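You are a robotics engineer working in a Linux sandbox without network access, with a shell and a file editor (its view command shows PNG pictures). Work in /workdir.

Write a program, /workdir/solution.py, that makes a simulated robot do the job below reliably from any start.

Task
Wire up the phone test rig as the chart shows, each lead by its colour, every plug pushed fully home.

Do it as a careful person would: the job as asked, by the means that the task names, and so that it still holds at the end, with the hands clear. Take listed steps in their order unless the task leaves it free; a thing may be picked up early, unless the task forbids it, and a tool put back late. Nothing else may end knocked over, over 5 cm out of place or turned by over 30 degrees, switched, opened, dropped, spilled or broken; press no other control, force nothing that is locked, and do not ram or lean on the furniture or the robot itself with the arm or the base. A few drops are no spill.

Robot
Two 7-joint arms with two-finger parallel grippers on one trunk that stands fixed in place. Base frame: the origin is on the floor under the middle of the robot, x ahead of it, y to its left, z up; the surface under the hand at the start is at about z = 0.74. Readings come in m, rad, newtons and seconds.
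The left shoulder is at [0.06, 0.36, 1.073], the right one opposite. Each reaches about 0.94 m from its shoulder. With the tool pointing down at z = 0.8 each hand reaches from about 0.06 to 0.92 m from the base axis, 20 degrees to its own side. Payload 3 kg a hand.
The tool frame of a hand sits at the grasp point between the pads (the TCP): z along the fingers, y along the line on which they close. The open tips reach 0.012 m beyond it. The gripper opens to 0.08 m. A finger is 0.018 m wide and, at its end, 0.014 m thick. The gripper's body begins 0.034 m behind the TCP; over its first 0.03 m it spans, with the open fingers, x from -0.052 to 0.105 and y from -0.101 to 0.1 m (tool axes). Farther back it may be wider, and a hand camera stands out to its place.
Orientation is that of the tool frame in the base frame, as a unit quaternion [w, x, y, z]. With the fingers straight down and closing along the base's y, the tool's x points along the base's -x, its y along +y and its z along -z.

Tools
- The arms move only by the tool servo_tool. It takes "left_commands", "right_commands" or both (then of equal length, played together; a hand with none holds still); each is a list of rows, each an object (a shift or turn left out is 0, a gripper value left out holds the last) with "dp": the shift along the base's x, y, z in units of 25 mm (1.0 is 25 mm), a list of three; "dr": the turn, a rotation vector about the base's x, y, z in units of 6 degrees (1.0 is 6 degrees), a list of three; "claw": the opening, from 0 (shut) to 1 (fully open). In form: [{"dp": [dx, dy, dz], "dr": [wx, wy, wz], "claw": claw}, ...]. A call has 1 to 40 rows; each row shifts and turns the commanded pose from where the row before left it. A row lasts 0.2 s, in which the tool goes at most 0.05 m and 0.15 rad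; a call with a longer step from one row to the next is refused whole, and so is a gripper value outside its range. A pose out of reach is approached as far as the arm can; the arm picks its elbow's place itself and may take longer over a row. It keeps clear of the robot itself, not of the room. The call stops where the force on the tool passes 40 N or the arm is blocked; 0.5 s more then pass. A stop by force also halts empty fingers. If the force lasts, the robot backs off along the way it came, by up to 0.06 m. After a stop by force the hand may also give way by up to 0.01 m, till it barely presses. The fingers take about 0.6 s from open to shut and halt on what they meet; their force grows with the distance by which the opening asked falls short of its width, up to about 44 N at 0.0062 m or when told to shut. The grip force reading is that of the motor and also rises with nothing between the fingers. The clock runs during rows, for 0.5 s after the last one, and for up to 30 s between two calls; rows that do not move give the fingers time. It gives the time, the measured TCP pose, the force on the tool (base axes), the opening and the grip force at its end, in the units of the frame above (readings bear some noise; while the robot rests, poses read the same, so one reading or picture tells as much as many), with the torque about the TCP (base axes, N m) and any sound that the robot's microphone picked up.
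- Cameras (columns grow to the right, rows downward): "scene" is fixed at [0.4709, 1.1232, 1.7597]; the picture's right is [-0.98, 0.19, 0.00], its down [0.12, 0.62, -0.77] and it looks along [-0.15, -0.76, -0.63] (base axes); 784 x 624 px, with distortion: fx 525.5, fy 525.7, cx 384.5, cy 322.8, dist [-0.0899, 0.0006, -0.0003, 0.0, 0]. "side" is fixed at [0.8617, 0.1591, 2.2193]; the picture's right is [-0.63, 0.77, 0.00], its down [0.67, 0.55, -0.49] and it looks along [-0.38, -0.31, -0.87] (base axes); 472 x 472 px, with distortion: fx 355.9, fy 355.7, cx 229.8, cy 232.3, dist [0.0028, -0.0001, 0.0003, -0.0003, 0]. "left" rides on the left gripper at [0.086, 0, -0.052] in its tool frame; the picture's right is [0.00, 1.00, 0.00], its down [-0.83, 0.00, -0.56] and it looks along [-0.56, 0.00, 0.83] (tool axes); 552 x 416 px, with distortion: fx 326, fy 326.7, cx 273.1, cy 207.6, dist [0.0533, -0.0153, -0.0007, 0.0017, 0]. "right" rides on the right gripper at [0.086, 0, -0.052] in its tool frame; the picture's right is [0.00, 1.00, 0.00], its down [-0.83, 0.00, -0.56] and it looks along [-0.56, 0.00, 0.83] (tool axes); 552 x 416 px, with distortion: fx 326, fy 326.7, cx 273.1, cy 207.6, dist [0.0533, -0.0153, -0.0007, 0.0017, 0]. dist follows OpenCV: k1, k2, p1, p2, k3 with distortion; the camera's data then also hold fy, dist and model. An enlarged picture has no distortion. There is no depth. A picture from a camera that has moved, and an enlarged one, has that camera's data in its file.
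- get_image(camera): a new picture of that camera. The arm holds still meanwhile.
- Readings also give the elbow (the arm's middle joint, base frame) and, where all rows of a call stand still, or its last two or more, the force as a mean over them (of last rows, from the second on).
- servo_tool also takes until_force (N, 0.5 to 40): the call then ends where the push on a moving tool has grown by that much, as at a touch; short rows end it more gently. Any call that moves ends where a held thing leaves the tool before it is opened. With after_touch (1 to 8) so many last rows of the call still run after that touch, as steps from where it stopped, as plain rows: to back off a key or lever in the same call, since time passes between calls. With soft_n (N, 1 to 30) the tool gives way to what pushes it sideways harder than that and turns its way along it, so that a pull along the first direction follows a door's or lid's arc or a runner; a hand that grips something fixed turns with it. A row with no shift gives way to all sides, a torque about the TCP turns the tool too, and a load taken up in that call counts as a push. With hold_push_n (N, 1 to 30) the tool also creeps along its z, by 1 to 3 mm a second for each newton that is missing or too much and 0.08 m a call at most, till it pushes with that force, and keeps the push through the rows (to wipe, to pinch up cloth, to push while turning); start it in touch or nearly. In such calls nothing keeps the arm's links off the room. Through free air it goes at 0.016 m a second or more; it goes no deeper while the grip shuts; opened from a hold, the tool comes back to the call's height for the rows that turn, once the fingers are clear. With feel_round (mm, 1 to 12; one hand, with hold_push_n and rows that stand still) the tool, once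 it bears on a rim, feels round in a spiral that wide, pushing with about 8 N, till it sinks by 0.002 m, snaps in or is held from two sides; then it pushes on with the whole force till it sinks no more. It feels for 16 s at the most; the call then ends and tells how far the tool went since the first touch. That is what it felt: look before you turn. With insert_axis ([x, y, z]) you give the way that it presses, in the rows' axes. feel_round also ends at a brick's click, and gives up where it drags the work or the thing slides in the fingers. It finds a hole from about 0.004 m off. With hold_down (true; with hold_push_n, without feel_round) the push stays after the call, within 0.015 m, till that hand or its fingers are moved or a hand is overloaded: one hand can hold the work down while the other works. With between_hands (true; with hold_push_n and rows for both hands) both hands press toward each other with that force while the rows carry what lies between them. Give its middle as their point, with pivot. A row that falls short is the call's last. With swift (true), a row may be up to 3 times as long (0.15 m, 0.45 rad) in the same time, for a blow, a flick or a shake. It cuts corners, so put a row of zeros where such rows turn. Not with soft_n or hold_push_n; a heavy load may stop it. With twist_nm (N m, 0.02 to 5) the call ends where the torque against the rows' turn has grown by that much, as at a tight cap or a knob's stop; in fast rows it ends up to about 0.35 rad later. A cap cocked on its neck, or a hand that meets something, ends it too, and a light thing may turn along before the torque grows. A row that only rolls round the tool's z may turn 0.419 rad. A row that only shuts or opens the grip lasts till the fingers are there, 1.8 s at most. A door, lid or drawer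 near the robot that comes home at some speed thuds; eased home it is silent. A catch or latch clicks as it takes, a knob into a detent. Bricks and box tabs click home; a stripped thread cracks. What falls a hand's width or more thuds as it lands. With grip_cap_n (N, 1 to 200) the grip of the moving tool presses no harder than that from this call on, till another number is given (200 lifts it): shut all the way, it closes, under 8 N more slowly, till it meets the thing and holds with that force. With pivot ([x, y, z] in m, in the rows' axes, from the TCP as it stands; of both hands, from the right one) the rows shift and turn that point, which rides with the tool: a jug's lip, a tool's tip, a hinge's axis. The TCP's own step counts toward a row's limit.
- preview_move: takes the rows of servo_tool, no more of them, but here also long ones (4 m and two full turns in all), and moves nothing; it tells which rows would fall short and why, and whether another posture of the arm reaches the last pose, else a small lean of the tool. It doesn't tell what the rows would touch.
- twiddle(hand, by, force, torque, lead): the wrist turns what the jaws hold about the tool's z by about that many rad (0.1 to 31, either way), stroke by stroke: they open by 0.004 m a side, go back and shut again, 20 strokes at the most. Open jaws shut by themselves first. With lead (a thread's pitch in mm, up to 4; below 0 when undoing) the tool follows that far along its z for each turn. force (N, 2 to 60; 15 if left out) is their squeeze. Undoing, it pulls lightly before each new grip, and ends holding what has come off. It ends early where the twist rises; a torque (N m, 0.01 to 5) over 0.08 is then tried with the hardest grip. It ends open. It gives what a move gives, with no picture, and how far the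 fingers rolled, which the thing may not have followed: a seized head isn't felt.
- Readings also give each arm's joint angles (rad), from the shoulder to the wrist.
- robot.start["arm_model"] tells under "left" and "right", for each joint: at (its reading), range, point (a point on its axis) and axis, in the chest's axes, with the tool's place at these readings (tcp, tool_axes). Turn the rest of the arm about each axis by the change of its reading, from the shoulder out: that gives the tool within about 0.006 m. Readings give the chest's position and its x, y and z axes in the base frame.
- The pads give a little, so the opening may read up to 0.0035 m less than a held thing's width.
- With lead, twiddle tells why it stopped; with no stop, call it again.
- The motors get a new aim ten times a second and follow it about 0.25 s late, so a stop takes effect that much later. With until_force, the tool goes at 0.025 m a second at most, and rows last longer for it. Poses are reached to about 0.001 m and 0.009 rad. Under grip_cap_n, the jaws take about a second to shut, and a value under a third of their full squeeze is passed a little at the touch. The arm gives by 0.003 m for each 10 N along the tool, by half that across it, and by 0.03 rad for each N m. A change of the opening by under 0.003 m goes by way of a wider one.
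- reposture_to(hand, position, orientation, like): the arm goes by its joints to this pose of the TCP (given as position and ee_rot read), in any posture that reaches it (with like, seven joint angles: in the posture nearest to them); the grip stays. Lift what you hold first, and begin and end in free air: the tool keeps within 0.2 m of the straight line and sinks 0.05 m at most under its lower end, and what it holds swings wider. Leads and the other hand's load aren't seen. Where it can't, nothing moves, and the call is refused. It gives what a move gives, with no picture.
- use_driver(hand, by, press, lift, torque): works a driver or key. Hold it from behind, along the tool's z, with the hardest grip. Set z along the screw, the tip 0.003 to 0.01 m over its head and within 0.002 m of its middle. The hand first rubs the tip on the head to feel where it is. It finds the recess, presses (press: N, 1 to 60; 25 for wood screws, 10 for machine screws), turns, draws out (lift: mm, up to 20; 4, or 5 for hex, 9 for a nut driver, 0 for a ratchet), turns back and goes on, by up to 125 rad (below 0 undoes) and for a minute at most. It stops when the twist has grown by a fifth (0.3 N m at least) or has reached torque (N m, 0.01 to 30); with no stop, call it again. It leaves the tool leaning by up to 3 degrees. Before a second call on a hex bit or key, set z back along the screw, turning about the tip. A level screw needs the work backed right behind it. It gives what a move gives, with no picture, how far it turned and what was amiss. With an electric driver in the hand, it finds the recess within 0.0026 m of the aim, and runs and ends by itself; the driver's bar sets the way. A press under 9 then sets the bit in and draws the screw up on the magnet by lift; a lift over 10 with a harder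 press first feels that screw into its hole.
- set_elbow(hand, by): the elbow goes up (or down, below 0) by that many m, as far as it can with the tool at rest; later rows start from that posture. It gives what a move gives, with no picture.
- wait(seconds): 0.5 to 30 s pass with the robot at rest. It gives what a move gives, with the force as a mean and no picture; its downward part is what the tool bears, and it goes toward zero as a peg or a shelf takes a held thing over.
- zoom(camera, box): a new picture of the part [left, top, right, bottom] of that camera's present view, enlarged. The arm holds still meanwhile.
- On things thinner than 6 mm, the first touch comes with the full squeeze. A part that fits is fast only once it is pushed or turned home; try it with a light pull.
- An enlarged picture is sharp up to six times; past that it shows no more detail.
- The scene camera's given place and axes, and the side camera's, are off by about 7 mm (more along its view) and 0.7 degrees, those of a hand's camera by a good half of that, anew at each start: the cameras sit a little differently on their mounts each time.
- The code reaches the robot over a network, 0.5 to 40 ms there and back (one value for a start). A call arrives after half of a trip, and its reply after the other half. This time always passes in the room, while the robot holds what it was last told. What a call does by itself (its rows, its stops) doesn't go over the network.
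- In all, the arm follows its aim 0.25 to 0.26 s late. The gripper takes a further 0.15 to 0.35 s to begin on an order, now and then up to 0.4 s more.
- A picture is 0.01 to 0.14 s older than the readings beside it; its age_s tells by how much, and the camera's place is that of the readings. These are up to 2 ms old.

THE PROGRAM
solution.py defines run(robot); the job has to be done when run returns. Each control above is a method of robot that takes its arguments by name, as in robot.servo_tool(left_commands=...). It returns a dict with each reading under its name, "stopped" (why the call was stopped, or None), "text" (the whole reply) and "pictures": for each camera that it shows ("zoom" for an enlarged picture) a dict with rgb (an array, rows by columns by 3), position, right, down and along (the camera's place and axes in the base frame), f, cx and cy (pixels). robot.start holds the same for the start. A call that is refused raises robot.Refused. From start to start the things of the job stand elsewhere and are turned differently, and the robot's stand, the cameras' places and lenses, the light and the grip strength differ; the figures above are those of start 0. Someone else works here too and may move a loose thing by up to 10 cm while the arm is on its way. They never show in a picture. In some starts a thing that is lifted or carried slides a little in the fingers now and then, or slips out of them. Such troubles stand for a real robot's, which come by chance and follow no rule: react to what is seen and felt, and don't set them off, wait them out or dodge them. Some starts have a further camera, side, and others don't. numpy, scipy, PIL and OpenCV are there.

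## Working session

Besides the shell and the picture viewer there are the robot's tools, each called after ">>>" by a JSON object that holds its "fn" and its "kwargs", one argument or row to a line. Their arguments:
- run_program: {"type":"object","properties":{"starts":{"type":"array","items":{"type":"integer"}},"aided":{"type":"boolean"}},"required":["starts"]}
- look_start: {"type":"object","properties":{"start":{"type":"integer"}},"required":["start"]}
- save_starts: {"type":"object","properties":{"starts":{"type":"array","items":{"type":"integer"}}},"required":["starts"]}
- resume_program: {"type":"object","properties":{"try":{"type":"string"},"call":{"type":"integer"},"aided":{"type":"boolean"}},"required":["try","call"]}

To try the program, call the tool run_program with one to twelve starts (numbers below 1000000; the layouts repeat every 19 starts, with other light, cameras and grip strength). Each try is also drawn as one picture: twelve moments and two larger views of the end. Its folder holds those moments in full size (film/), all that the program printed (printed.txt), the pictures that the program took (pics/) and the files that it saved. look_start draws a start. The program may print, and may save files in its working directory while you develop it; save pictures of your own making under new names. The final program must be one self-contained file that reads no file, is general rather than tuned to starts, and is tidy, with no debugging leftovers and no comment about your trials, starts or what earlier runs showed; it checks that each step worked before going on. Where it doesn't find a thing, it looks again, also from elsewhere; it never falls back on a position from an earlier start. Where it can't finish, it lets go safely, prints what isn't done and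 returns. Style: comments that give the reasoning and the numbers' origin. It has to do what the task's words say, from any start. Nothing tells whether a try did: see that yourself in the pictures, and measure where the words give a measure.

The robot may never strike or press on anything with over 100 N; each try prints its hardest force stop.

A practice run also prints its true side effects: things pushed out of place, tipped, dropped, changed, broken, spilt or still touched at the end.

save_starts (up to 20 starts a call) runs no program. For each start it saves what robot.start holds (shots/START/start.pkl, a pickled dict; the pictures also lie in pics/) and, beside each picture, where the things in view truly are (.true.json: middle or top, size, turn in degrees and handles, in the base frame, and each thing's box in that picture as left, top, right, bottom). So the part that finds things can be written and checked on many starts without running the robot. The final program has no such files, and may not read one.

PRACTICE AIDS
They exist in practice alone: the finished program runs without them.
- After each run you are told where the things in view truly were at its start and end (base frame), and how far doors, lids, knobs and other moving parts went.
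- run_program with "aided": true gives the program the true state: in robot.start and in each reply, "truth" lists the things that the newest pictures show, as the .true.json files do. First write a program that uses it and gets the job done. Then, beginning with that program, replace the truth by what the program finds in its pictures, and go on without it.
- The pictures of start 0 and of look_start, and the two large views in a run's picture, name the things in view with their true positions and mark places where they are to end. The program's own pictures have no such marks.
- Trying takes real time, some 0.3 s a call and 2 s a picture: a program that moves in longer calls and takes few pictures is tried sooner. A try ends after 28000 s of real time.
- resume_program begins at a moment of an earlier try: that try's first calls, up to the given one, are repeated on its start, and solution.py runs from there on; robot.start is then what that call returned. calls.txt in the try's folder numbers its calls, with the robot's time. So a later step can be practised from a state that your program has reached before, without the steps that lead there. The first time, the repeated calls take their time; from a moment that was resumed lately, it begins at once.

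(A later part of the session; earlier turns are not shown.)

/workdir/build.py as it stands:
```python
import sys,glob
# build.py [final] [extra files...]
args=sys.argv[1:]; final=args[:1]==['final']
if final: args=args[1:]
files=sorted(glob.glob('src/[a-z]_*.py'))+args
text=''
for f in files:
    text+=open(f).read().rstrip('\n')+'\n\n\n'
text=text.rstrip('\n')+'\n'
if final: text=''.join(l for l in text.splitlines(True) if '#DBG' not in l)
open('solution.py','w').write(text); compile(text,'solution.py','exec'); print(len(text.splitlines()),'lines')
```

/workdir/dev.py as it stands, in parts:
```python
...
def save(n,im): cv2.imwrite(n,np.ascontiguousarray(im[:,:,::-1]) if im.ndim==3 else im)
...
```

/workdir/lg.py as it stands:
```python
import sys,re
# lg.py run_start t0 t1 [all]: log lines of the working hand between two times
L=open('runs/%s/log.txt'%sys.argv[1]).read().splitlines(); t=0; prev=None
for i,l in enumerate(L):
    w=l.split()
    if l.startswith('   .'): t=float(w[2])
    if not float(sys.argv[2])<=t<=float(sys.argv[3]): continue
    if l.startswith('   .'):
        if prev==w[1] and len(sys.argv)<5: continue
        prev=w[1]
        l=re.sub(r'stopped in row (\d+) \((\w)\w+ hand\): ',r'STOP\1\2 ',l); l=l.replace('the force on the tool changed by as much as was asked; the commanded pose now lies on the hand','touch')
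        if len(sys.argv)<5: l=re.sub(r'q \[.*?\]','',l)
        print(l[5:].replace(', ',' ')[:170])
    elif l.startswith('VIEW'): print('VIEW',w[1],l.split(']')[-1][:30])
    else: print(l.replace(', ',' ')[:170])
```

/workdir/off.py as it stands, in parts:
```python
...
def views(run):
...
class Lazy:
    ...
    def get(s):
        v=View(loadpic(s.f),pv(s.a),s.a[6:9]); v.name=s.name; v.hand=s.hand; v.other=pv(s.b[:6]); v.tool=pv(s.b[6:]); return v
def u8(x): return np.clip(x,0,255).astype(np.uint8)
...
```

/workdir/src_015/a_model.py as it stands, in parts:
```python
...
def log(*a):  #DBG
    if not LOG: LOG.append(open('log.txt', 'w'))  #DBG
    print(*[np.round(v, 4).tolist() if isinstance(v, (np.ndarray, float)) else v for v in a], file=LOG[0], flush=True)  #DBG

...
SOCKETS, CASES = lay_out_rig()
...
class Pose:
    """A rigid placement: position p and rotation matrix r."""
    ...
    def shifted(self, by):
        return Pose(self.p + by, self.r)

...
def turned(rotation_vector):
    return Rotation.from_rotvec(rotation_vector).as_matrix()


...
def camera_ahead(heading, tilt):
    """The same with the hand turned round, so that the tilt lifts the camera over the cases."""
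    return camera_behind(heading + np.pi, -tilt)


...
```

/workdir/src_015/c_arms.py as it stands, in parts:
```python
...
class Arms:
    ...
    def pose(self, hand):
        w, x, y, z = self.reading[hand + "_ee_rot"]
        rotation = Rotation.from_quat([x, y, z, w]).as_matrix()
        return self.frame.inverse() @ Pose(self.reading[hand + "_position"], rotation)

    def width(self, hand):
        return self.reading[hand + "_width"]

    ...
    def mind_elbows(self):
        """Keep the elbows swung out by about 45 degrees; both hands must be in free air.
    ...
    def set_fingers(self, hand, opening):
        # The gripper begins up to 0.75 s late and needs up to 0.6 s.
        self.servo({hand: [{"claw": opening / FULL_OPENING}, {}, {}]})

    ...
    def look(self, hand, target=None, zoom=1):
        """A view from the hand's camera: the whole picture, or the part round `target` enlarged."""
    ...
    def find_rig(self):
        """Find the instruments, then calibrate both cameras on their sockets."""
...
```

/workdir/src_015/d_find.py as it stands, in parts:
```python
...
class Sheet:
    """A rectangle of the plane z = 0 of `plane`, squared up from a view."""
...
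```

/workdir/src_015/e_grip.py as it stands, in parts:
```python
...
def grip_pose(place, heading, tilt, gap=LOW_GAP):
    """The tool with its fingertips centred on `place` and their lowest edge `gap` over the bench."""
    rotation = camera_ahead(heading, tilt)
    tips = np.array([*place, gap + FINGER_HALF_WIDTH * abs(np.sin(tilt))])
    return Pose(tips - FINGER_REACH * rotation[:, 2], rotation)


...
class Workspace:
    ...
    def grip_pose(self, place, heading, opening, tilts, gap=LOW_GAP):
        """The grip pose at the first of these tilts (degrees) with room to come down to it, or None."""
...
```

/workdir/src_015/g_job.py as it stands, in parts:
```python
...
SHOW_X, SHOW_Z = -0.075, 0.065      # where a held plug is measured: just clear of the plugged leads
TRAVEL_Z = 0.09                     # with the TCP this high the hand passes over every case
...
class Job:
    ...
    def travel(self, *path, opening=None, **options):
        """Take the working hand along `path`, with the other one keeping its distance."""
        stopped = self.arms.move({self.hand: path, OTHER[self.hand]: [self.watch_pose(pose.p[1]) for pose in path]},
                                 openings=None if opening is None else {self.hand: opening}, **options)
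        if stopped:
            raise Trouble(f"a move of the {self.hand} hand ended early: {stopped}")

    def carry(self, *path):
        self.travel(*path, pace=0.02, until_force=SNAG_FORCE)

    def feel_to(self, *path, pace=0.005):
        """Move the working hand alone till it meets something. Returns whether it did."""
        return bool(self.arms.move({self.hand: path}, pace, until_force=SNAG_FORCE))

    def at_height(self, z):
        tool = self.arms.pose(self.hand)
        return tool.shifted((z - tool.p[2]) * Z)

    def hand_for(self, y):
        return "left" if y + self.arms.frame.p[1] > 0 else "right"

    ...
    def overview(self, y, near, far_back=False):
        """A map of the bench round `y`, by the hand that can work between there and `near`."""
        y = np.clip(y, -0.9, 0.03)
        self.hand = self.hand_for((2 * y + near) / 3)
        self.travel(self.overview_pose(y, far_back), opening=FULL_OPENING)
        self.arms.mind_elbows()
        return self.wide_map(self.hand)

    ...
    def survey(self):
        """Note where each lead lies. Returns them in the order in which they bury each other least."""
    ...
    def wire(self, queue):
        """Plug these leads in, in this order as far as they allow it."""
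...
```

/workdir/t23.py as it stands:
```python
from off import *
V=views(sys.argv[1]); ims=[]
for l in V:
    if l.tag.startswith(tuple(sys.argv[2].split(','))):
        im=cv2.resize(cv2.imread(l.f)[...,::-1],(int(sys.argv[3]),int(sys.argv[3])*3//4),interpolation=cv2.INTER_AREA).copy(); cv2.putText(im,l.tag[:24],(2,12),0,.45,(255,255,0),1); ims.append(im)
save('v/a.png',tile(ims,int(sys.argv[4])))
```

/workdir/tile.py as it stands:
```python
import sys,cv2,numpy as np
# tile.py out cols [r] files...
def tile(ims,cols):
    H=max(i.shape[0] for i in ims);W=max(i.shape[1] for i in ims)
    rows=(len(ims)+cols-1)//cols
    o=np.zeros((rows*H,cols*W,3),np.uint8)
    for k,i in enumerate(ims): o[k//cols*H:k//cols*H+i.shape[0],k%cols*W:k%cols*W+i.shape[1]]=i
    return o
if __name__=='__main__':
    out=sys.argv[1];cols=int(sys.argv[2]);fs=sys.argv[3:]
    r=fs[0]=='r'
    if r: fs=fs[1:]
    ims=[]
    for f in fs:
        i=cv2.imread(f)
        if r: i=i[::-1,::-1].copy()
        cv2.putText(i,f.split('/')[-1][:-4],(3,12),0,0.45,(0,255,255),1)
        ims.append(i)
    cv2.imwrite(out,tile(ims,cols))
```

View /workdir/v/b.png

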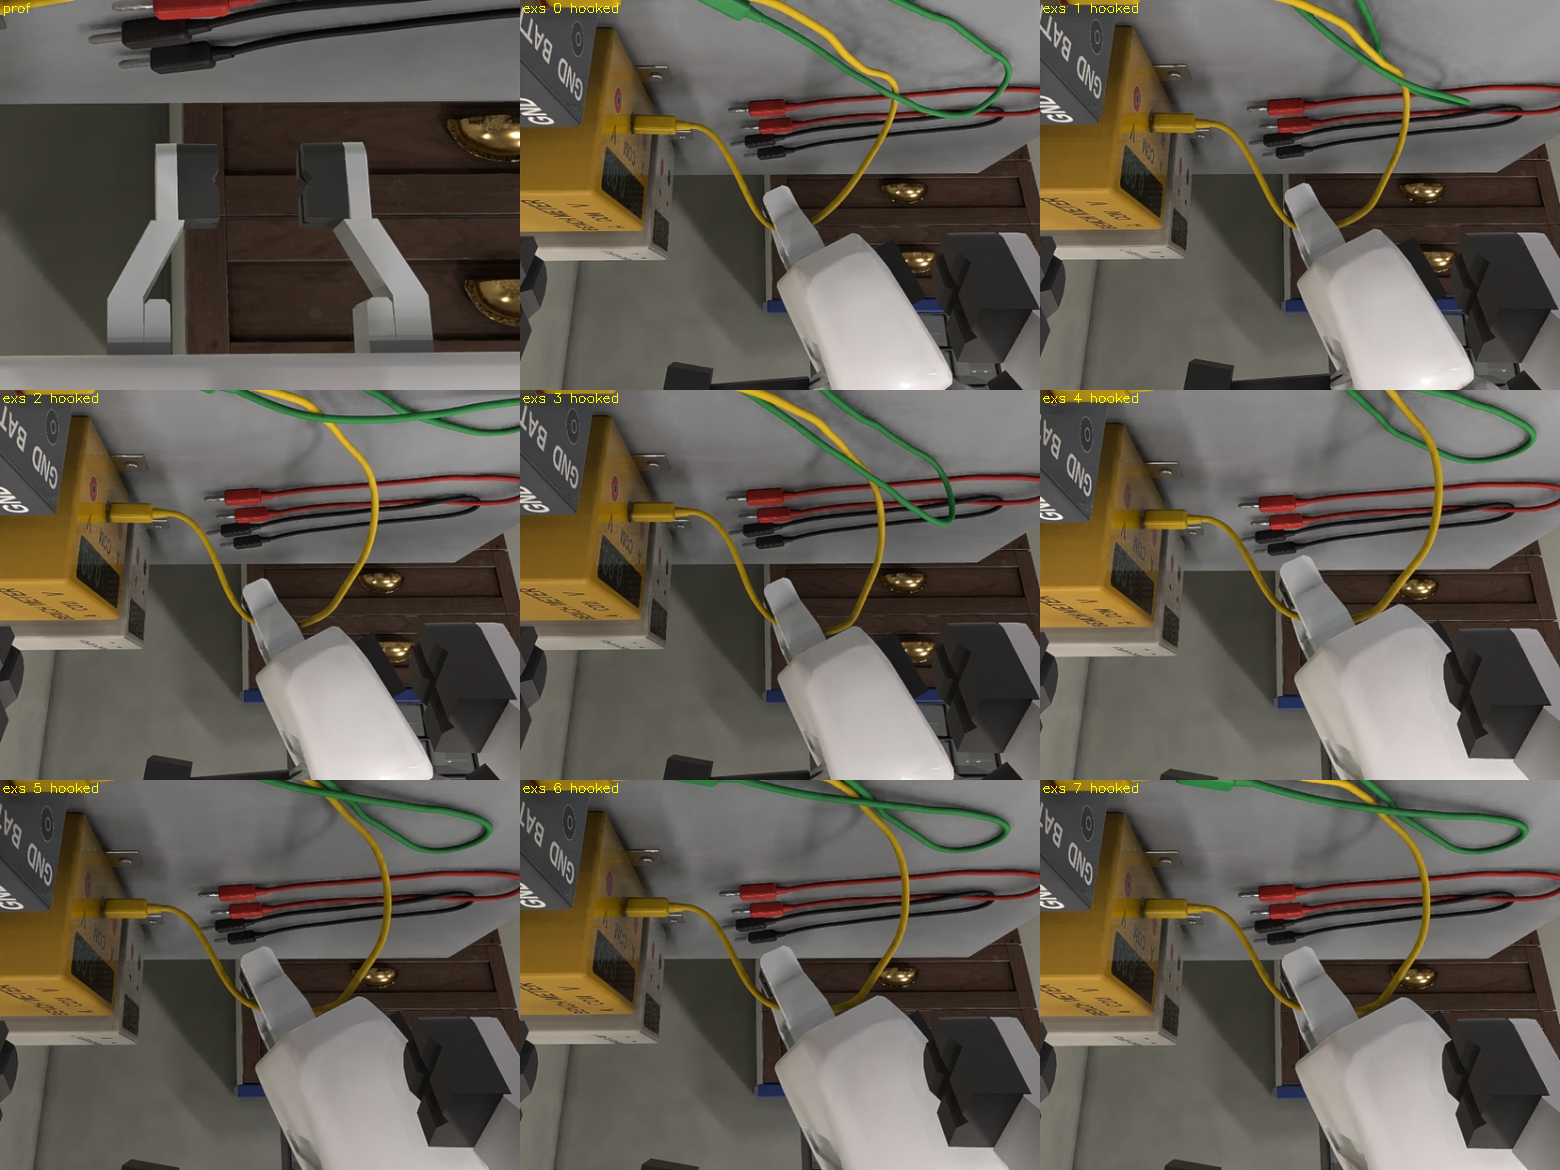

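View /workdir/v/a.png

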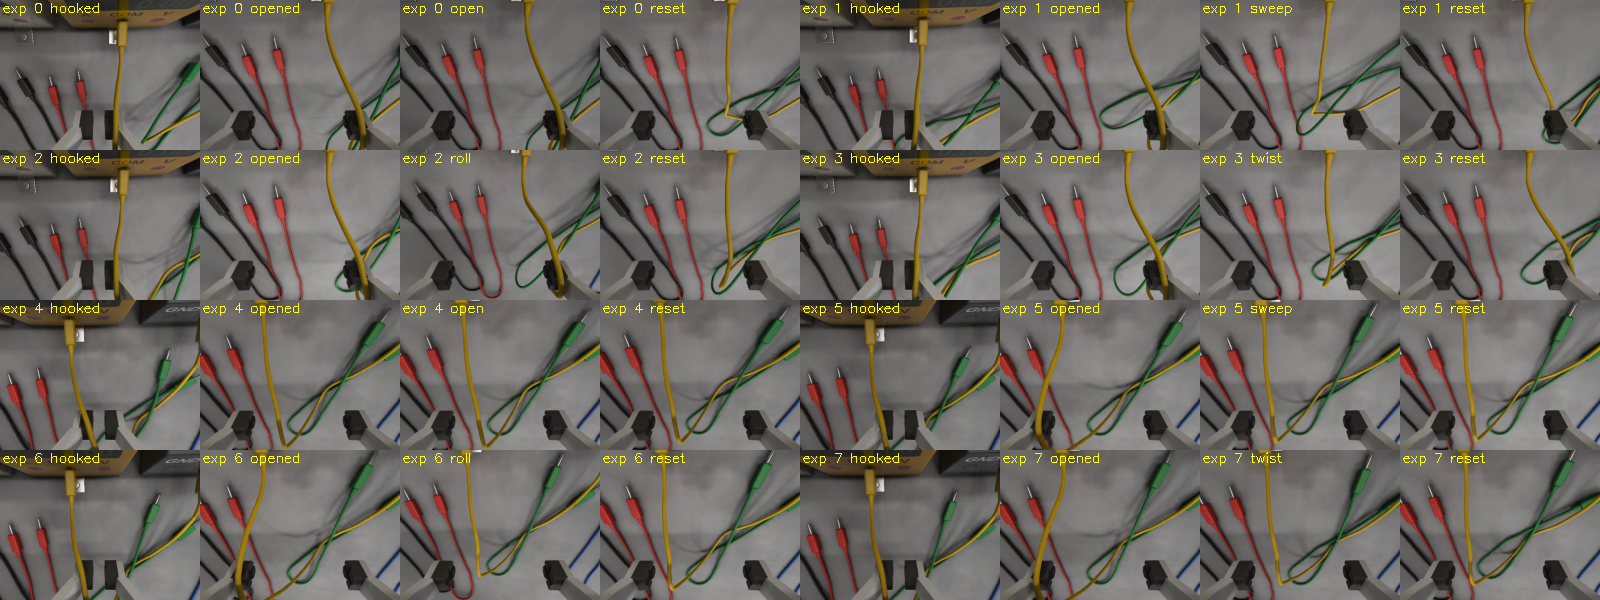

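```bash
cd /workdir && cat > x_hook.py <<'E'
def _work(self):
    arms=self.arms
    arms.find_rig()
    S=SOCKETS
    self.wiring={'black':[S[0],S[5]],'white':[S[10],S[15]]}
    self.survey()
    self.wire(['black','white'])
    def snap(name):
        arms.tag='exp '+name+' %.4f'%arms.width(self.hand)
        arms.look(self.hand); 
    def hook(sock,sgn,side):
        h=self.hand
        tool=grip_pose((-0.058,sock.place[1]+side*0.004),0,np.radians(25))
        self.travel(tool.shifted(0.08*Z),opening=0.035)
        self.feel_to(tool.shifted(0.004*Z),pace=0.01)
        arms.set_fingers(h,0.0)
        self.feel_to(arms.pose(h).shifted([-0.02,sgn*0.02,0.01]))
        arms.set_fingers(h,0.010 if sgn>0 else 0.02)
        self.feel_to(self.at_height(TRAVEL_Z))
    k=0
    for sock,side in ((S[0],-1),(S[5],1),(S[10],-1),(S[15],1)):
      for sgn in (1,-1):
        k+=1
        self.hand=h=self.hand_for(sock.place[1])
        log('=====','trial',k,sgn)
        self.overview(sock.place[1],sock.place[1])
        hook(sock,sgn,side)
        snap('%d hooked'%k)
        here=Pose([-0.11,arms.pose(h).p[1],0.085],camera_ahead(0,np.radians(10)))
        arms.set_fingers(h,0.08)
        self.feel_to(here,pace=0.02)
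        snap('%d opened'%k)
        for a in (1,-1,0):
            self.feel_to(Pose(here.p+a*0.05*Y,turned(np.radians(50*a)*Z)@here.r),pace=0.02)
        snap('%d twist'%k)
        arms.set_fingers(h,0.02)
        snap('%d shut'%k)
Job.work=_work
E
python3 build.py x_hook.py
```

```text
1615 lines
```

>>> {"fn": "run_program", "kwargs": {
  "starts": [0]
}}

```text
start 0: the program ran to its end; ended at 267 s after 123 calls; force stops 2, the hardest at 54 N; side effects: rig black lead is still touched; picture: runs/017_start0/film.png
truly, at the start (base frame, m): black test lead middle [0.514, 0.303, 0.743]; black plug middle [0.621, 0.37, 0.745], turned -66.0 degrees; black plug middle [0.633, 0.329, 0.745], turned -66.0 degrees; red test lead middle [0.504, 0.247, 0.744]; red plug middle [0.621, 0.289, 0.745], turned -79.0 degrees; red plug middle [0.629, 0.248, 0.745], turned -81.0 degrees; yellow test lead middle [0.53, 0.177, 0.743]; yellow plug middle [0.653, 0.183, 0.745], turned -101.0 degrees; yellow plug middle [0.651, 0.155, 0.746], turned -89.0 degrees; green test lead middle [0.538, 0.156, 0.745]; green plug middle [0.649, 0.099, 0.745], turned -124.0 degrees; green plug middle [0.623, 0.067, 0.745], turned -123.0 degrees; blue test lead middle [0.51, -0.008, 0.742]; blue plug middle [0.633, -0.019, 0.746], turned -105.0 degrees; blue plug middle [0.622, -0.059, 0.746], turned -105.0 degrees; pink test lead middle [0.526, -0.152, 0.742]
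truly, at the end (base frame, m): black test lead middle [0.642, 0.243, 0.84]; black plug middle [0.702, 0.087, 0.777], turned -97.0 degrees; black plug middle [0.7, 0.343, 0.783], turned -75.0 degrees; red test lead middle [0.606, 0.251, 0.799]; red plug middle [0.589, 0.332, 0.866], turned -127.0 degrees; red plug middle [0.712, 0.272, 0.748], turned 78.0 degrees; yellow test lead middle [0.531, 0.179, 0.743]; yellow plug middle [0.653, 0.183, 0.745], turned -101.0 degrees; yellow plug middle [0.654, 0.155, 0.746], turned -94.0 degrees; green test lead middle [0.58, 0.185, 0.758]; green plug middle [0.65, 0.099, 0.747], turned -124.0 degrees; green plug middle [0.629, 0.071, 0.748], turned -153.0 degrees; blue test lead middle [0.51, -0.008, 0.742]; blue plug middle [0.633, -0.019, 0.746], turned -105.0 degrees; blue plug middle [0.622, -0.059, 0.746], turned -105.0 degrees; pink test lead middle [0.526, -0.152, 0.742]
Stopped: a move of the left hand ended early: stopped in row 5 (left hand): the force on the tool passed its limit at 54 N (the readings are from after the stop); the commanded pose is now the measured one
All 4 plugs are home as the chart shows.
```

```bash
cd /workdir && rm -f v/a.png; python3 t23.py 017_start0 exp 200 8
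```

```text
(no output)
```

View /workdir/v/a.png

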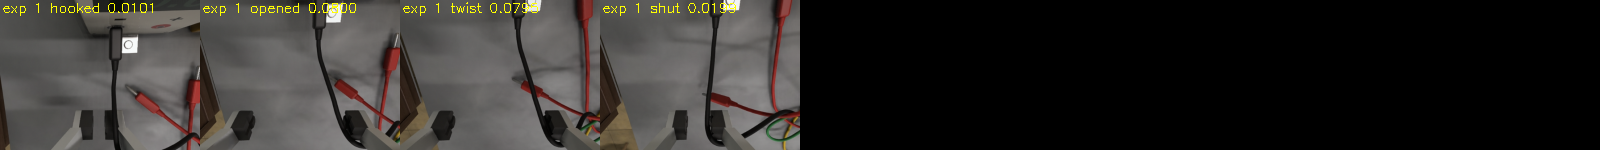

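```bash
cd /workdir && rm -f v/a.png; python3 t23.py 017_start0 exp 552 2; python3 lg.py 017_start0 215 270 | cut -c1-140
```

```text
95 219.7 r [-0.0321 -0.6955 0.0453] e [1.5 0.3 0.0] F [-0.8 0.6 0.4] w 0.0149   
96 220.8 r [-0.0331 -0.6963 0.0453] e [0.5 -0.5 0.0] F [-0.2 0.4 -0.2] w 0.0149   
97 225.1 r [-0.0205 -0.6961 0.046] e [13.1 -0.3 0.7] F [-1.8 0.3 0.6] w 0.0149  snap STOP3r it sank and bears again or is held from two side
INSERT HUB 1 right 18 off [-0.1 -0.0 0.4] drift [0.3 0.2 0.3] ['snap'] 225.1
98 226.6 r [-0.0195 -0.6962 0.046] e [1.0 -0.1 0.0] F [-0.4 0.7 -0.5] w 0.0229   
99 229.6 r [-0.0314 -0.6962 0.0898] e [0.1 -0.0 -0.2] F [-0.3 -0.1 -0.1] w 0.0229   
===== trial 1 1
100 233.2 l [-0.1204 0.001 0.1862] e [-0.8 1.0 -1.3] F [0.3 -0.2 -0.7] w 0.08   
VIEW 101_left  over
102 236.1 l [-0.0641 -0.0046 0.0964] e [-1.0 -0.6 0.7] F [-0.0 0.6 0.8] w 0.0347   
103 239.9 l [-0.0625 -0.0041 0.021] e [0.6 -0.1 1.3] F [-0.5 0.1 0.0] w 0.0347   
104 241.5 l [-0.0626 -0.004 0.0211] e [0.5 0.0 1.4] F [0.4 -0.3 0.4] w 0.0   
105 243.8 l [-0.0818 0.0162 0.0313] e [0.8 0.2 0.2] F [0.6 -1.8 -0.6] w 0.0   
106 245.4 l [-0.0817 0.0161 0.0313] e [0.9 0.1 0.2] F [0.0 -0.9 -0.6] w 0.0101   
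107 247.6 l [-0.0806 0.0151 0.0562] e [1.1 -1.0 -33.8] F [-0.2 -0.7 -0.9] w 0.0101   STOP8l the force on the tool changed by as much as was 
VIEW 108_left  exp 1 hooked 0.0101
109 249.4 l [-0.081 0.0157 0.056] e [-0.4 0.6 -0.2] F [0.8 1.1 -1.1] w 0.0799   
110 251.7 l [-0.1024 0.0167 0.077] e [7.6 1.6 -8.0] F [2.4 -0.1 -1.0] w 0.08   STOP5l the force on the tool changed by as much as was asked;
VIEW 111_left  exp 1 opened 0.0800
112 254.4 l [-0.1088 0.0541 0.0829] e [1.2 -11.0 -2.1] F [2.2 -2.4 -1.5] w 0.08   STOP9l the force on the tool changed by as much as was ask
113 256.9 l [-0.1085 0.0195 0.0824] e [1.5 54.4 -2.6] F [1.3 0.5 -1.3] w 0.0799   STOP7l the force on the tool changed by as much as was ask
114 258.1 l [-0.109 0.0162 0.085] e [1.0 1.1 -0.0] F [3.4 1.0 -2.8] w 0.0795   
VIEW 115_left  exp 1 twist 0.0795
116 259.9 l [-0.1096 0.0153 0.0849] e [0.4 0.2 -0.1] F [2.3 -1.4 -2.7] w 0.0199   
VIEW 117_left  exp 1 shut 0.0199
===== trial 2 -1
118 262.4 l [-0.1081 0.0122 0.1449] e [11.5 12.2 -42.6] F [9.9 0.3 -13.3] w 0.0801   STOP5l the force on the tool passed its limit at 54 N (
NOTE slack
119 264.4 l [-0.0894 0.011 0.1454] e [-11.3 -2.1 0.5] F [3.8 1.0 -7.1] w 0.0801   STOP7l the force on the tool changed by as much as was ask
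120 266.6 l [-0.089 0.0156 0.1594] e [31.0 4.6 -140.6] F [6.1 -1.7 -12.2] w 0.0801   STOP4l the force on the tool passed its limit at 46 N (
```

View /workdir/v/a.png

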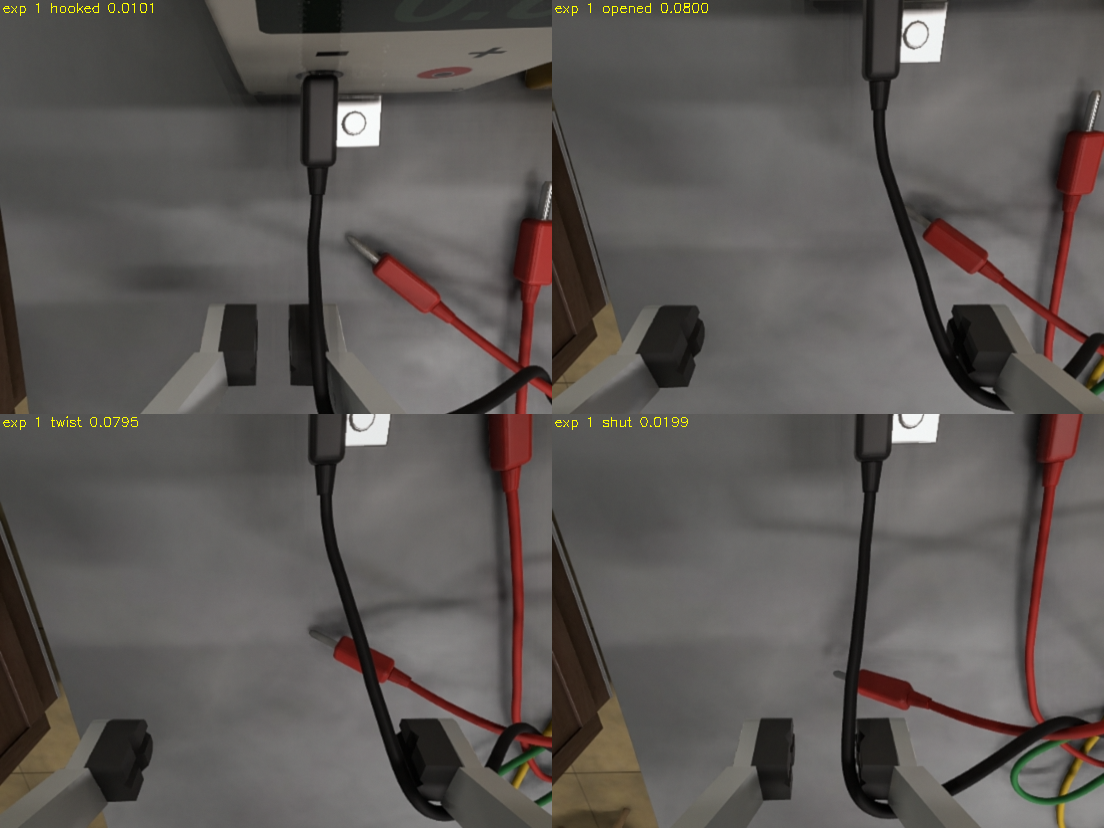

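```bash
cd /workdir && cat > t24.py <<'E'
from off import *
# t24.py run... : last inspection views + last three overviews
ims=[]
for run in sys.argv[1:]:
    V=views(run)
    c=[l for l in V if l.tag.startswith('close')][-6:]
    for l in c:
        im=cv2.resize(cv2.imread(l.f)[...,::-1][:300],(400,218),interpolation=cv2.INTER_AREA).copy(); cv2.putText(im,run,(2,212),0,.45,(255,255,0),1); ims.append(im)
save('v/a.png',tile(ims,3))
E
rm -f v/a.png; python3 t24.py 015_start27; grep -E "CHECK.*black|INSERT (SUPPLY -|FIXTURE GND)" runs/015_start27/log.txt | cut -c1-130
```

```text
INSERT SUPPLY - left 18 off [-5.8, -1.8, -0.3] drift [-1.3, -1.0, 0.2] [] 543.4
INSERT SUPPLY - left 28 off [-1.8, -1.4, -0.2] drift [-1.3, -1.0, 0.2] ['snap'] 555.1
INSERT FIXTURE GND left 18 off [-1.3, -1.4, 0.5] drift [-1.5, -1.2, 0.0] ['snap'] 612.4
CHECK SUPPLY - black 0.78 [0.2, -2.0, 0.9]
CHECK FIXTURE GND black 0.75 [0.2, -2.0, 0.0]
INSERT SUPPLY - left 18 off [-2.1, -1.1, 0.2] drift [-1.1, -1.2, 0.4] [] 1093.0
INSERT FIXTURE GND left 18 off [-1.9, -1.5, 0.5] drift [-1.1, -1.2, 0.4] [] 1248.2
CHECK SUPPLY - black 0.79 [0.3, -1.0, 0.9]
CHECK FIXTURE GND black 0.79 [0.2, -1.5, 0.3]
```

View /workdir/v/a.png

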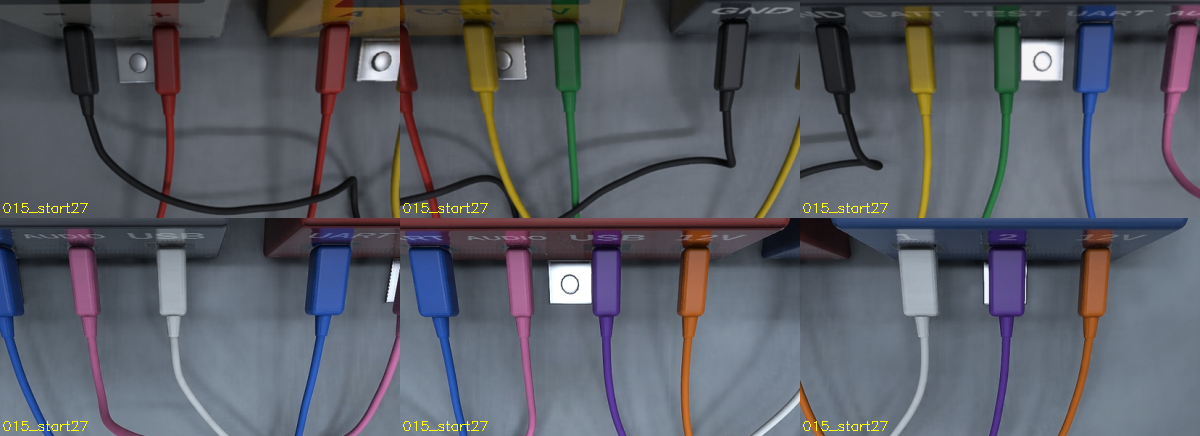

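```bash
cd /workdir && cat > x_hook.py <<'E'
def shake_off(self):
    arms=self.arms
    spot=arms.pose(self.hand)
    spot.p[::2]=np.clip(spot.p[0],-0.12,SHOW_X),min(spot.p[2],0.07)
    self.feel_to(spot,pace=0.02)
    arms.set_fingers(self.hand,0.05)
    for side in (1,-1,0):
        end=spot.shifted(0.09*side*spot.r[:,1])
        end.p[0]=min(end.p[0],SHOW_X)
        self.feel_to(end,pace=0.02)
def _work(self):
    arms=self.arms
    arms.find_rig()
    S=SOCKETS
    self.wiring={'black':[S[0],S[5]],'white':[S[10],S[15]],'red':[S[1],S[2]]}
    self.survey()
    self.wire(['red','black','white'])
    def snap(name):
        arms.set_fingers(self.hand,0)
        arms.tag='exp '+name+' %.4f'%arms.width(self.hand)
        arms.look(self.hand); 
    def hook(sock,sgn,side,back):
        h=self.hand
        tool=grip_pose((-0.058,sock.place[1]+side*0.004),0,np.radians(25))
        self.carry(tool.shifted(0.08*Z)) if arms.pose(h).p[2]<0.1 and abs(arms.pose(h).p[1]-sock.place[1])<0.1 else self.travel(tool.shifted(0.08*Z))
        arms.set_fingers(h,0.035)
        self.feel_to(tool.shifted(0.004*Z),pace=0.01)
        arms.set_fingers(h,0.0)
        self.feel_to(arms.pose(h).shifted([-back,sgn*0.02,0.01]),pace=0.02)
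        arms.set_fingers(h,0.010 if sgn>0 else 0.02)
        self.feel_to(self.at_height(TRAVEL_Z))
    k=0
    for sock,side in ((S[10],-1),(S[15],1),(S[1],-1),(S[0],-1),(S[5],1)):
      for sgn,back in ((1,0.02),(-1,0.12)):
        k+=1
        self.hand=h=self.hand_for(sock.place[1])
        log('=====','trial',k,sgn)
        try:
            hook(sock,sgn,side,back)
            snap('%d hooked'%k)
            for j in range(2):
                shake_off(self)
                self.feel_to(self.at_height(TRAVEL_Z))
                snap('%d shaken'%k)
            arms.mind_elbows()
        except Trouble as t: log('TROUBLE',t)
Job.work=_work
E
python3 build.py x_hook.py
```

```text
1624 lines
```

>>> {"fn": "run_program", "kwargs": {
  "starts": [0]
}}

```text
start 0: the program ran to its end; ended at 967 s after 405 calls; force stops 0; side effects: none; picture: runs/018_start0/film.png
truly, at the start (base frame, m): black test lead middle [0.514, 0.303, 0.743]; black plug middle [0.621, 0.37, 0.745], turned -66.0 degrees; black plug middle [0.633, 0.329, 0.745], turned -66.0 degrees; red test lead middle [0.504, 0.247, 0.744]; red plug middle [0.621, 0.289, 0.745], turned -79.0 degrees; red plug middle [0.629, 0.248, 0.745], turned -81.0 degrees; yellow test lead middle [0.53, 0.177, 0.743]; yellow plug middle [0.653, 0.183, 0.745], turned -101.0 degrees; yellow plug middle [0.651, 0.155, 0.746], turned -89.0 degrees; green test lead middle [0.538, 0.156, 0.745]; green plug middle [0.649, 0.099, 0.745], turned -124.0 degrees; green plug middle [0.623, 0.067, 0.745], turned -123.0 degrees; blue test lead middle [0.51, -0.008, 0.742]; blue plug middle [0.633, -0.019, 0.746], turned -105.0 degrees; blue plug middle [0.622, -0.059, 0.746], turned -105.0 degrees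; pink test lead middle [0.526, -0.152, 0.742]
truly, at the end (base frame, m): black test lead middle [0.607, 0.204, 0.775]; black plug middle [0.702, 0.085, 0.776], turned -91.0 degrees; black plug middle [0.701, 0.343, 0.776], turned -88.0 degrees; red test lead middle [0.605, 0.224, 0.769]; red plug middle [0.701, 0.306, 0.776], turned -89.0 degrees; red plug middle [0.702, 0.233, 0.776], turned -90.0 degrees; yellow test lead middle [0.527, 0.174, 0.743]; yellow plug middle [0.653, 0.183, 0.745], turned -97.0 degrees; yellow plug middle [0.644, 0.151, 0.745], turned -86.0 degrees; green test lead middle [0.497, 0.145, 0.745]; green plug middle [0.597, 0.077, 0.745], turned -117.0 degrees; green plug middle [0.581, 0.056, 0.745], turned -129.0 degrees; blue test lead middle [0.51, -0.008, 0.742]; blue plug middle [0.633, -0.019, 0.746], turned -105.0 degrees; blue plug middle [0.622, -0.059, 0.746], turned -105.0 degrees; pink test lead middle [0.525, -0.152, 0.742]
All 6 plugs are home as the chart shows.
```

```bash
cd /workdir && rm -f v/a.png; python3 t23.py 018_start0 exp 266 6
```

```text
(no output)
```

View /workdir/v/a.png

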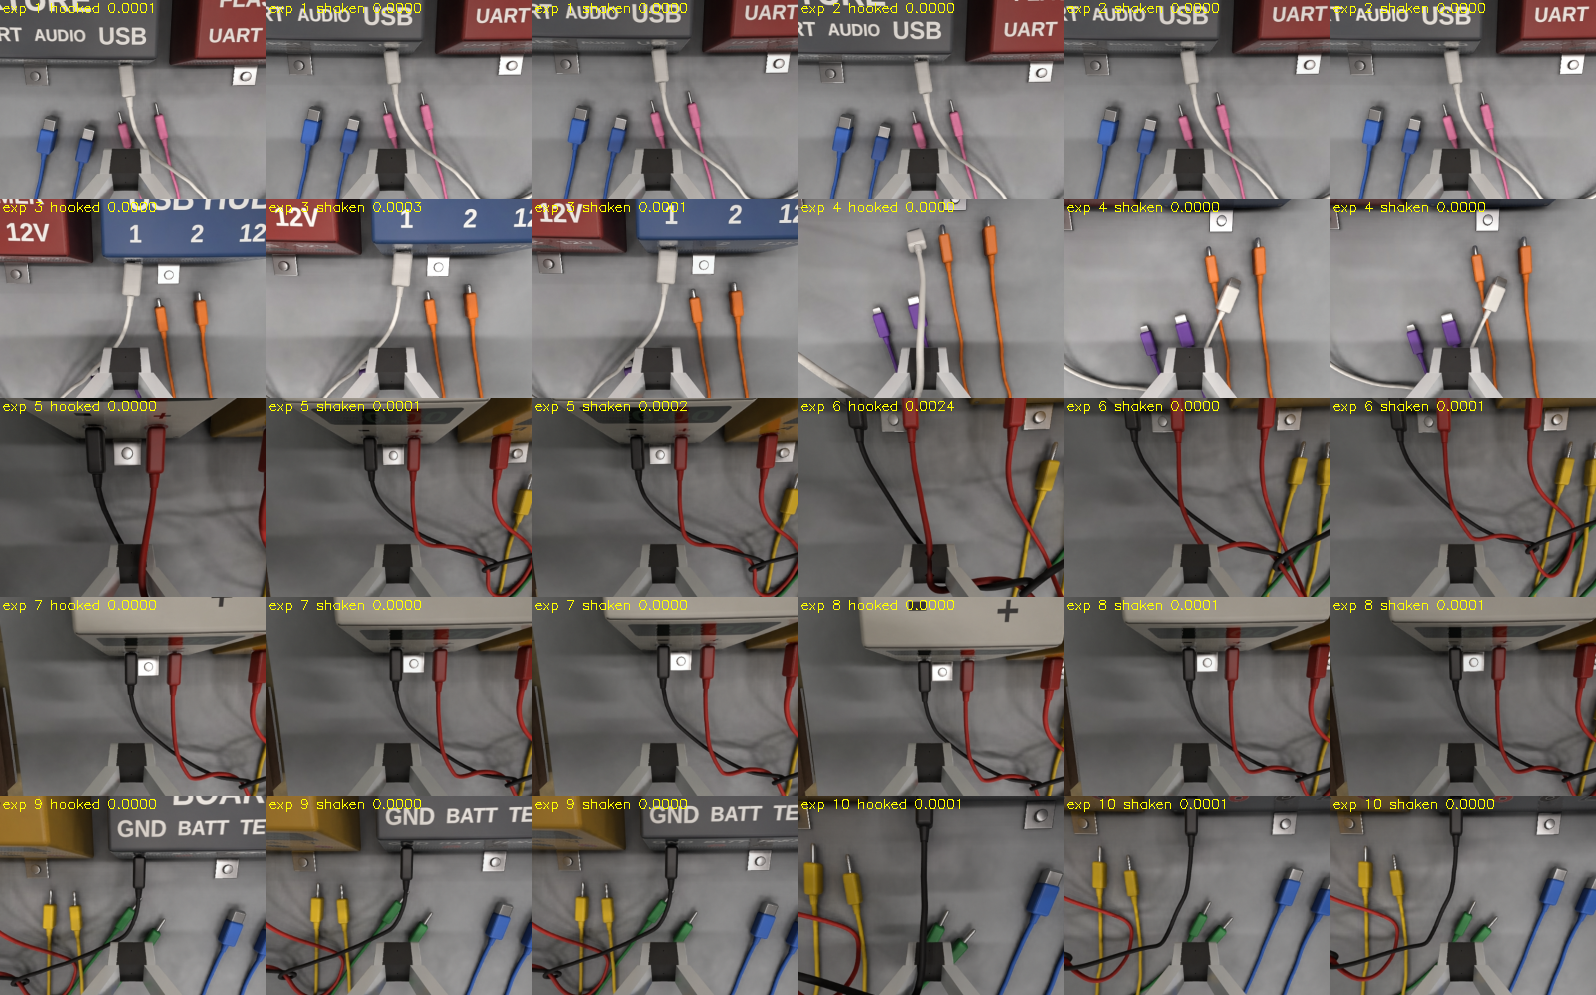

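```bash
cd /workdir && cat > t25.py <<'E'
from off import *
V=[l for l in views('018_start0') if l.tag.startswith('exp')]
ims=[]
for k in (0,6,9,12,15,27,28,24,18,10):
    l=V[k]; v=l.get()
    plane=v.tool@Pose(0.009*X,turned(-np.pi/2*Y))
    s=Sheet(v,plane,(-0.022,-0.025),(0.04,0.025),0.0002)
    im=u8(s.rgb*1.3).copy(); cv2.putText(im,l.tag[:14],(2,12),0,.45,(255,255,0),1)
    for z in (0.012,-0.008): cv2.line(im,(0,int((0.04-z)/0.0002)),(20,int((0.04-z)/0.0002)),(0,255,255))
    ims.append(im)
    print(k,l.tag,[int(s.rgb[int((0.04-z)/0.0002),int((0.025-y)/0.0002)].mean()) for z,y in ((0.004,0.005),(0.004,-0.005),(-0.012,0.005),(-0.019,0.0),(0.004,0.012),(-0.014,0.02),(0.02,0.02))])
save('v/a.png',tile(ims,5))
E
rm -f v/a.png; python3 t25.py
```

```text
0 exp 1 hooked 0.0001 [45, 44, 29, 149, 162, 174, 93]
6 exp 3 hooked 0.0000 [50, 49, 43, 133, 177, 151, 109]
9 exp 4 hooked 0.0000 [39, 37, 48, 128, 183, 187, 130]
12 exp 5 hooked 0.0000 [15, 27, 18, 86, 79, 116, 108]
15 exp 6 hooked 0.0024 [34, 34, 14, 110, 33, 131, 124]
27 exp 10 hooked 0.0001 [32, 21, 21, 107, 121, 137, 105]
28 exp 10 shaken 0.0001 [39, 36, 27, 127, 137, 149, 77]
24 exp 9 hooked 0.0000 [42, 38, 25, 132, 144, 158, 194]
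18 exp 7 hooked 0.0000 [37, 34, 24, 109, 123, 133, 81]
10 exp 4 shaken 0.0000 [57, 57, 49, 115, 199, 198, 97]
```

View /workdir/v/a.png

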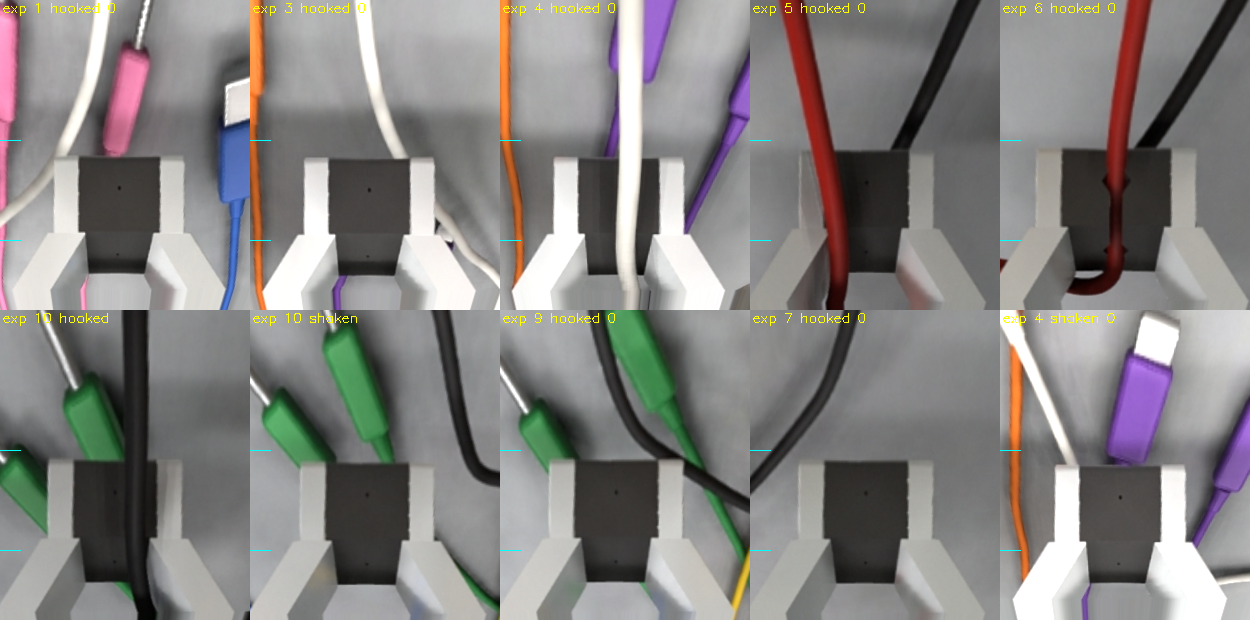

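```bash
cd /workdir && sed -n 1,75p src/b_view.py; cat t10.py
```

```text
# ---------------------------------------------------------------------------------------------
# Pictures
# ---------------------------------------------------------------------------------------------

def stated_camera_pose(picture):
    axes = np.column_stack([picture[k] for k in ("right", "down", "along")])
    return Pose(picture["position"], Rotation.from_matrix(axes).as_matrix())


class View:
    """A picture, white-balanced, with its camera's pose."""

    def __init__(self, picture, pose, cast=(1, 1, 1)):
        self.picture, self.pose = picture, pose
        self.rgb = picture["rgb"].astype(np.float32) / np.float32(cast)

    def project(self, points):
        c = (np.asarray(points) - self.pose.p) @ self.pose.r
        depth = np.maximum(c[..., 2], 1e-4)
        # The lens model folds back far outside the picture, so such points are held at its rim.
        x, y = np.clip(c[..., 0] / depth, -1.3, 1.3), np.clip(c[..., 1] / depth, -1.3, 1.3)
        data = self.picture
        k1, k2, p1, p2, k3 = data.get("dist", np.zeros(5))
        rr = x * x + y * y
        gain = 1 + rr * (k1 + rr * (k2 + rr * k3))
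        u = x * gain + 2 * p1 * x * y + p2 * (rr + 2 * x * x)
        v = y * gain + 2 * p2 * x * y + p1 * (rr + 2 * y * y)
        return np.stack([data["f"] * u + data["cx"], data.get("fy", data["f"]) * v + data["cy"]], -1)

    def shows(self, points, border=0):
        pixels, size = self.project(points), np.array(self.rgb.shape[1::-1])
        return ((pixels >= border) & (pixels <= size - 1 - border)).all(-1)

    def sample(self, image, points, outside=cv2.BORDER_REPLICATE):
        """The values of `image` (sized like the picture) at a 2-D array of points."""
        pixels = self.project(points).astype(np.float32)
        return cv2.remap(image, pixels[..., 0], pixels[..., 1], cv2.INTER_LINEAR, borderMode=outside)


def blurred(image, sigma):
    return cv2.GaussianBlur(image, (0, 0), sigma)


def hue_match(rgb, colour):
    """0..1: how fully a pixel is covered by this coloured lead."""
    hue, saturation = HUES[colour]
    hsv = cv2.cvtColor(np.maximum(rgb, 1e-3).astype(np.float32), cv2.COLOR_RGB2HSV)
    off = np.abs((hsv[..., 0] - hue + 180) % 360 - 180)
    # The closest hues are 21 degrees apart; a half-covered pixel has half the saturation.
    return ramp(-off, -14, -8) * ramp(hsv[..., 1] / saturation, 0.25, 0.75) * ramp(hsv[..., 2], 12, 25)


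def colour_cast(picture):
    """The tint of the light and the camera, read off the grey that fills most of a bench view."""
    rgb = picture["rgb"].reshape(-1, 3).astype(np.float32) + 1
    grey = rgb[(rgb.min(1) > 0.72 * rgb.max(1)) & (rgb.max(1) > 50) & (rgb.max(1) < 220)]
    return np.median(grey / grey.mean(1, keepdims=True), 0)


def grid(origin, row_step, column_step, rows, columns):
    return (np.asarray(origin) + np.arange(rows)[:, None, None] * row_step
            + np.arange(columns)[None, :, None] * column_step)


# ---------------------------------------------------------------------------------------------
# Finding the rig, and calibrating the cameras on it
# ---------------------------------------------------------------------------------------------

def rough_rig_place(views):
    """The bench frame to about a centimetre, from the three coloured cases in base-frame views."""
    places = grid([0.5, -0.1, BENCH_Z], 0.006 * X, 0.006 * Y, 75, 140).reshape(-1, 1, 3)
    scores = []
    for box, colour in CASE_COLOURS.items():
        low, high = CASES[box]
        across = np.linspace(low[1] + 0.008, high[1] - 0.008, 9)
from off import *
import time,types
# t10.py run_start:t ... : re-plan the attempt that began at or after t on its last overview
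WIRING={"red": (1, 2), "yellow": (3, 6), "green": (4, 7), "black": (0, 5), "orange": (14, 17),"purple": (13, 16), "blue": (8, 11), "pink": (9, 12), "white": (10, 15)}
def state(run,t):
    L=open(f'runs/{run}/log.txt').read().splitlines(); V=views(run); idx=[i for i,l in enumerate(L) if l.startswith('VIEW')]
    i0=[i for i,l in enumerate(L) if l.startswith('=====') and float(l.split()[3])>=t][0]
    i1=([i for i,l in enumerate(L) if l.startswith('=====') and i>i0]+[len(L)])[0]
    job=Job.__new__(Job); job.wiring={c:[SOCKETS[i] for i in p] for c,p in WIRING.items()}; job.plugged={}
    owner={s.name:c for c,ss in job.wiring.items() for s in ss}
    for l in L[:i0]:
        if l.startswith('INSERT') and 'snap' in l: n=' '.join(l.split()[1:3]); job.plugged[n]=owner[n]
    job.arms=Arms.__new__(Arms); job.arms.frame=Pose(json.loads(re.findall(r'\[.*?\]',[l for l in L if l.startswith('FRAME')][0])[0]))
    c=L[i0].split()[1]; job.tries=Counter({c:1}); job.dice=np.random.default_rng(0)
    l=[v for i,v in zip(idx,V) if i0<i<i1 and v.tag=='over'][-1]; job.hand=l.hand
    v=l.get(); return job,c,BenchMap(v,v.tool,0.08,(-0.15,v.pose.p[1]),0.22,0.001)
if __name__=='__main__':
  ims=[];t0=time.time()
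  for spec in sys.argv[1:]:
    run,*ts=spec.split(':')
    for t in ts:
      job,c,m=state(run,float(t)); f=job.loose_plugs(m,c); im=draw(m,f); g=pl=None
      if f:
        p,s=job.choose(c,m,f); cab=m.cable(c,p,0.31); g,_=job.grip_for(c,m,p); u=job.used_sockets(c)
        for q in topx(m,cab[:,:2]): cv2.circle(im,tuple(int(x) for x in q),1,(255,255,255),-1)
        pl=plan_pull(cab,m,job.clutter(c,m,p,cab),job.workspace(c,p),u[0].place if u else None,lambda n:np.zeros(n))
        if pl:
            a,b,d=[tuple(int(x) for x in topx(m,q[:2])) for q in (pl.start.p,pl.end.p,pl.spot)]
            cv2.arrowedLine(im,a,b,(255,0,255),1); cv2.circle(im,d,5,(255,0,255),1)
        cv2.circle(im,tuple(int(x) for x in topx(m,s.place[:2]-(0.005,0))),4,(0,255,0),2)
      cv2.putText(im,'%s %s %s grip %s pull %s'%(run[4:],t,c,g and (round(float(g.cost),1),round(np.degrees(g.tool.heading)),'H'*(plan_grip.gap>.002)),pl and round(pl.cost,1)),(2,320),0,.4,(255,255,0),1)
      ims.append(im[:,20:420])
  print((time.time()-t0)/len(ims))
  save('v/a.png',tile(ims,4))
```

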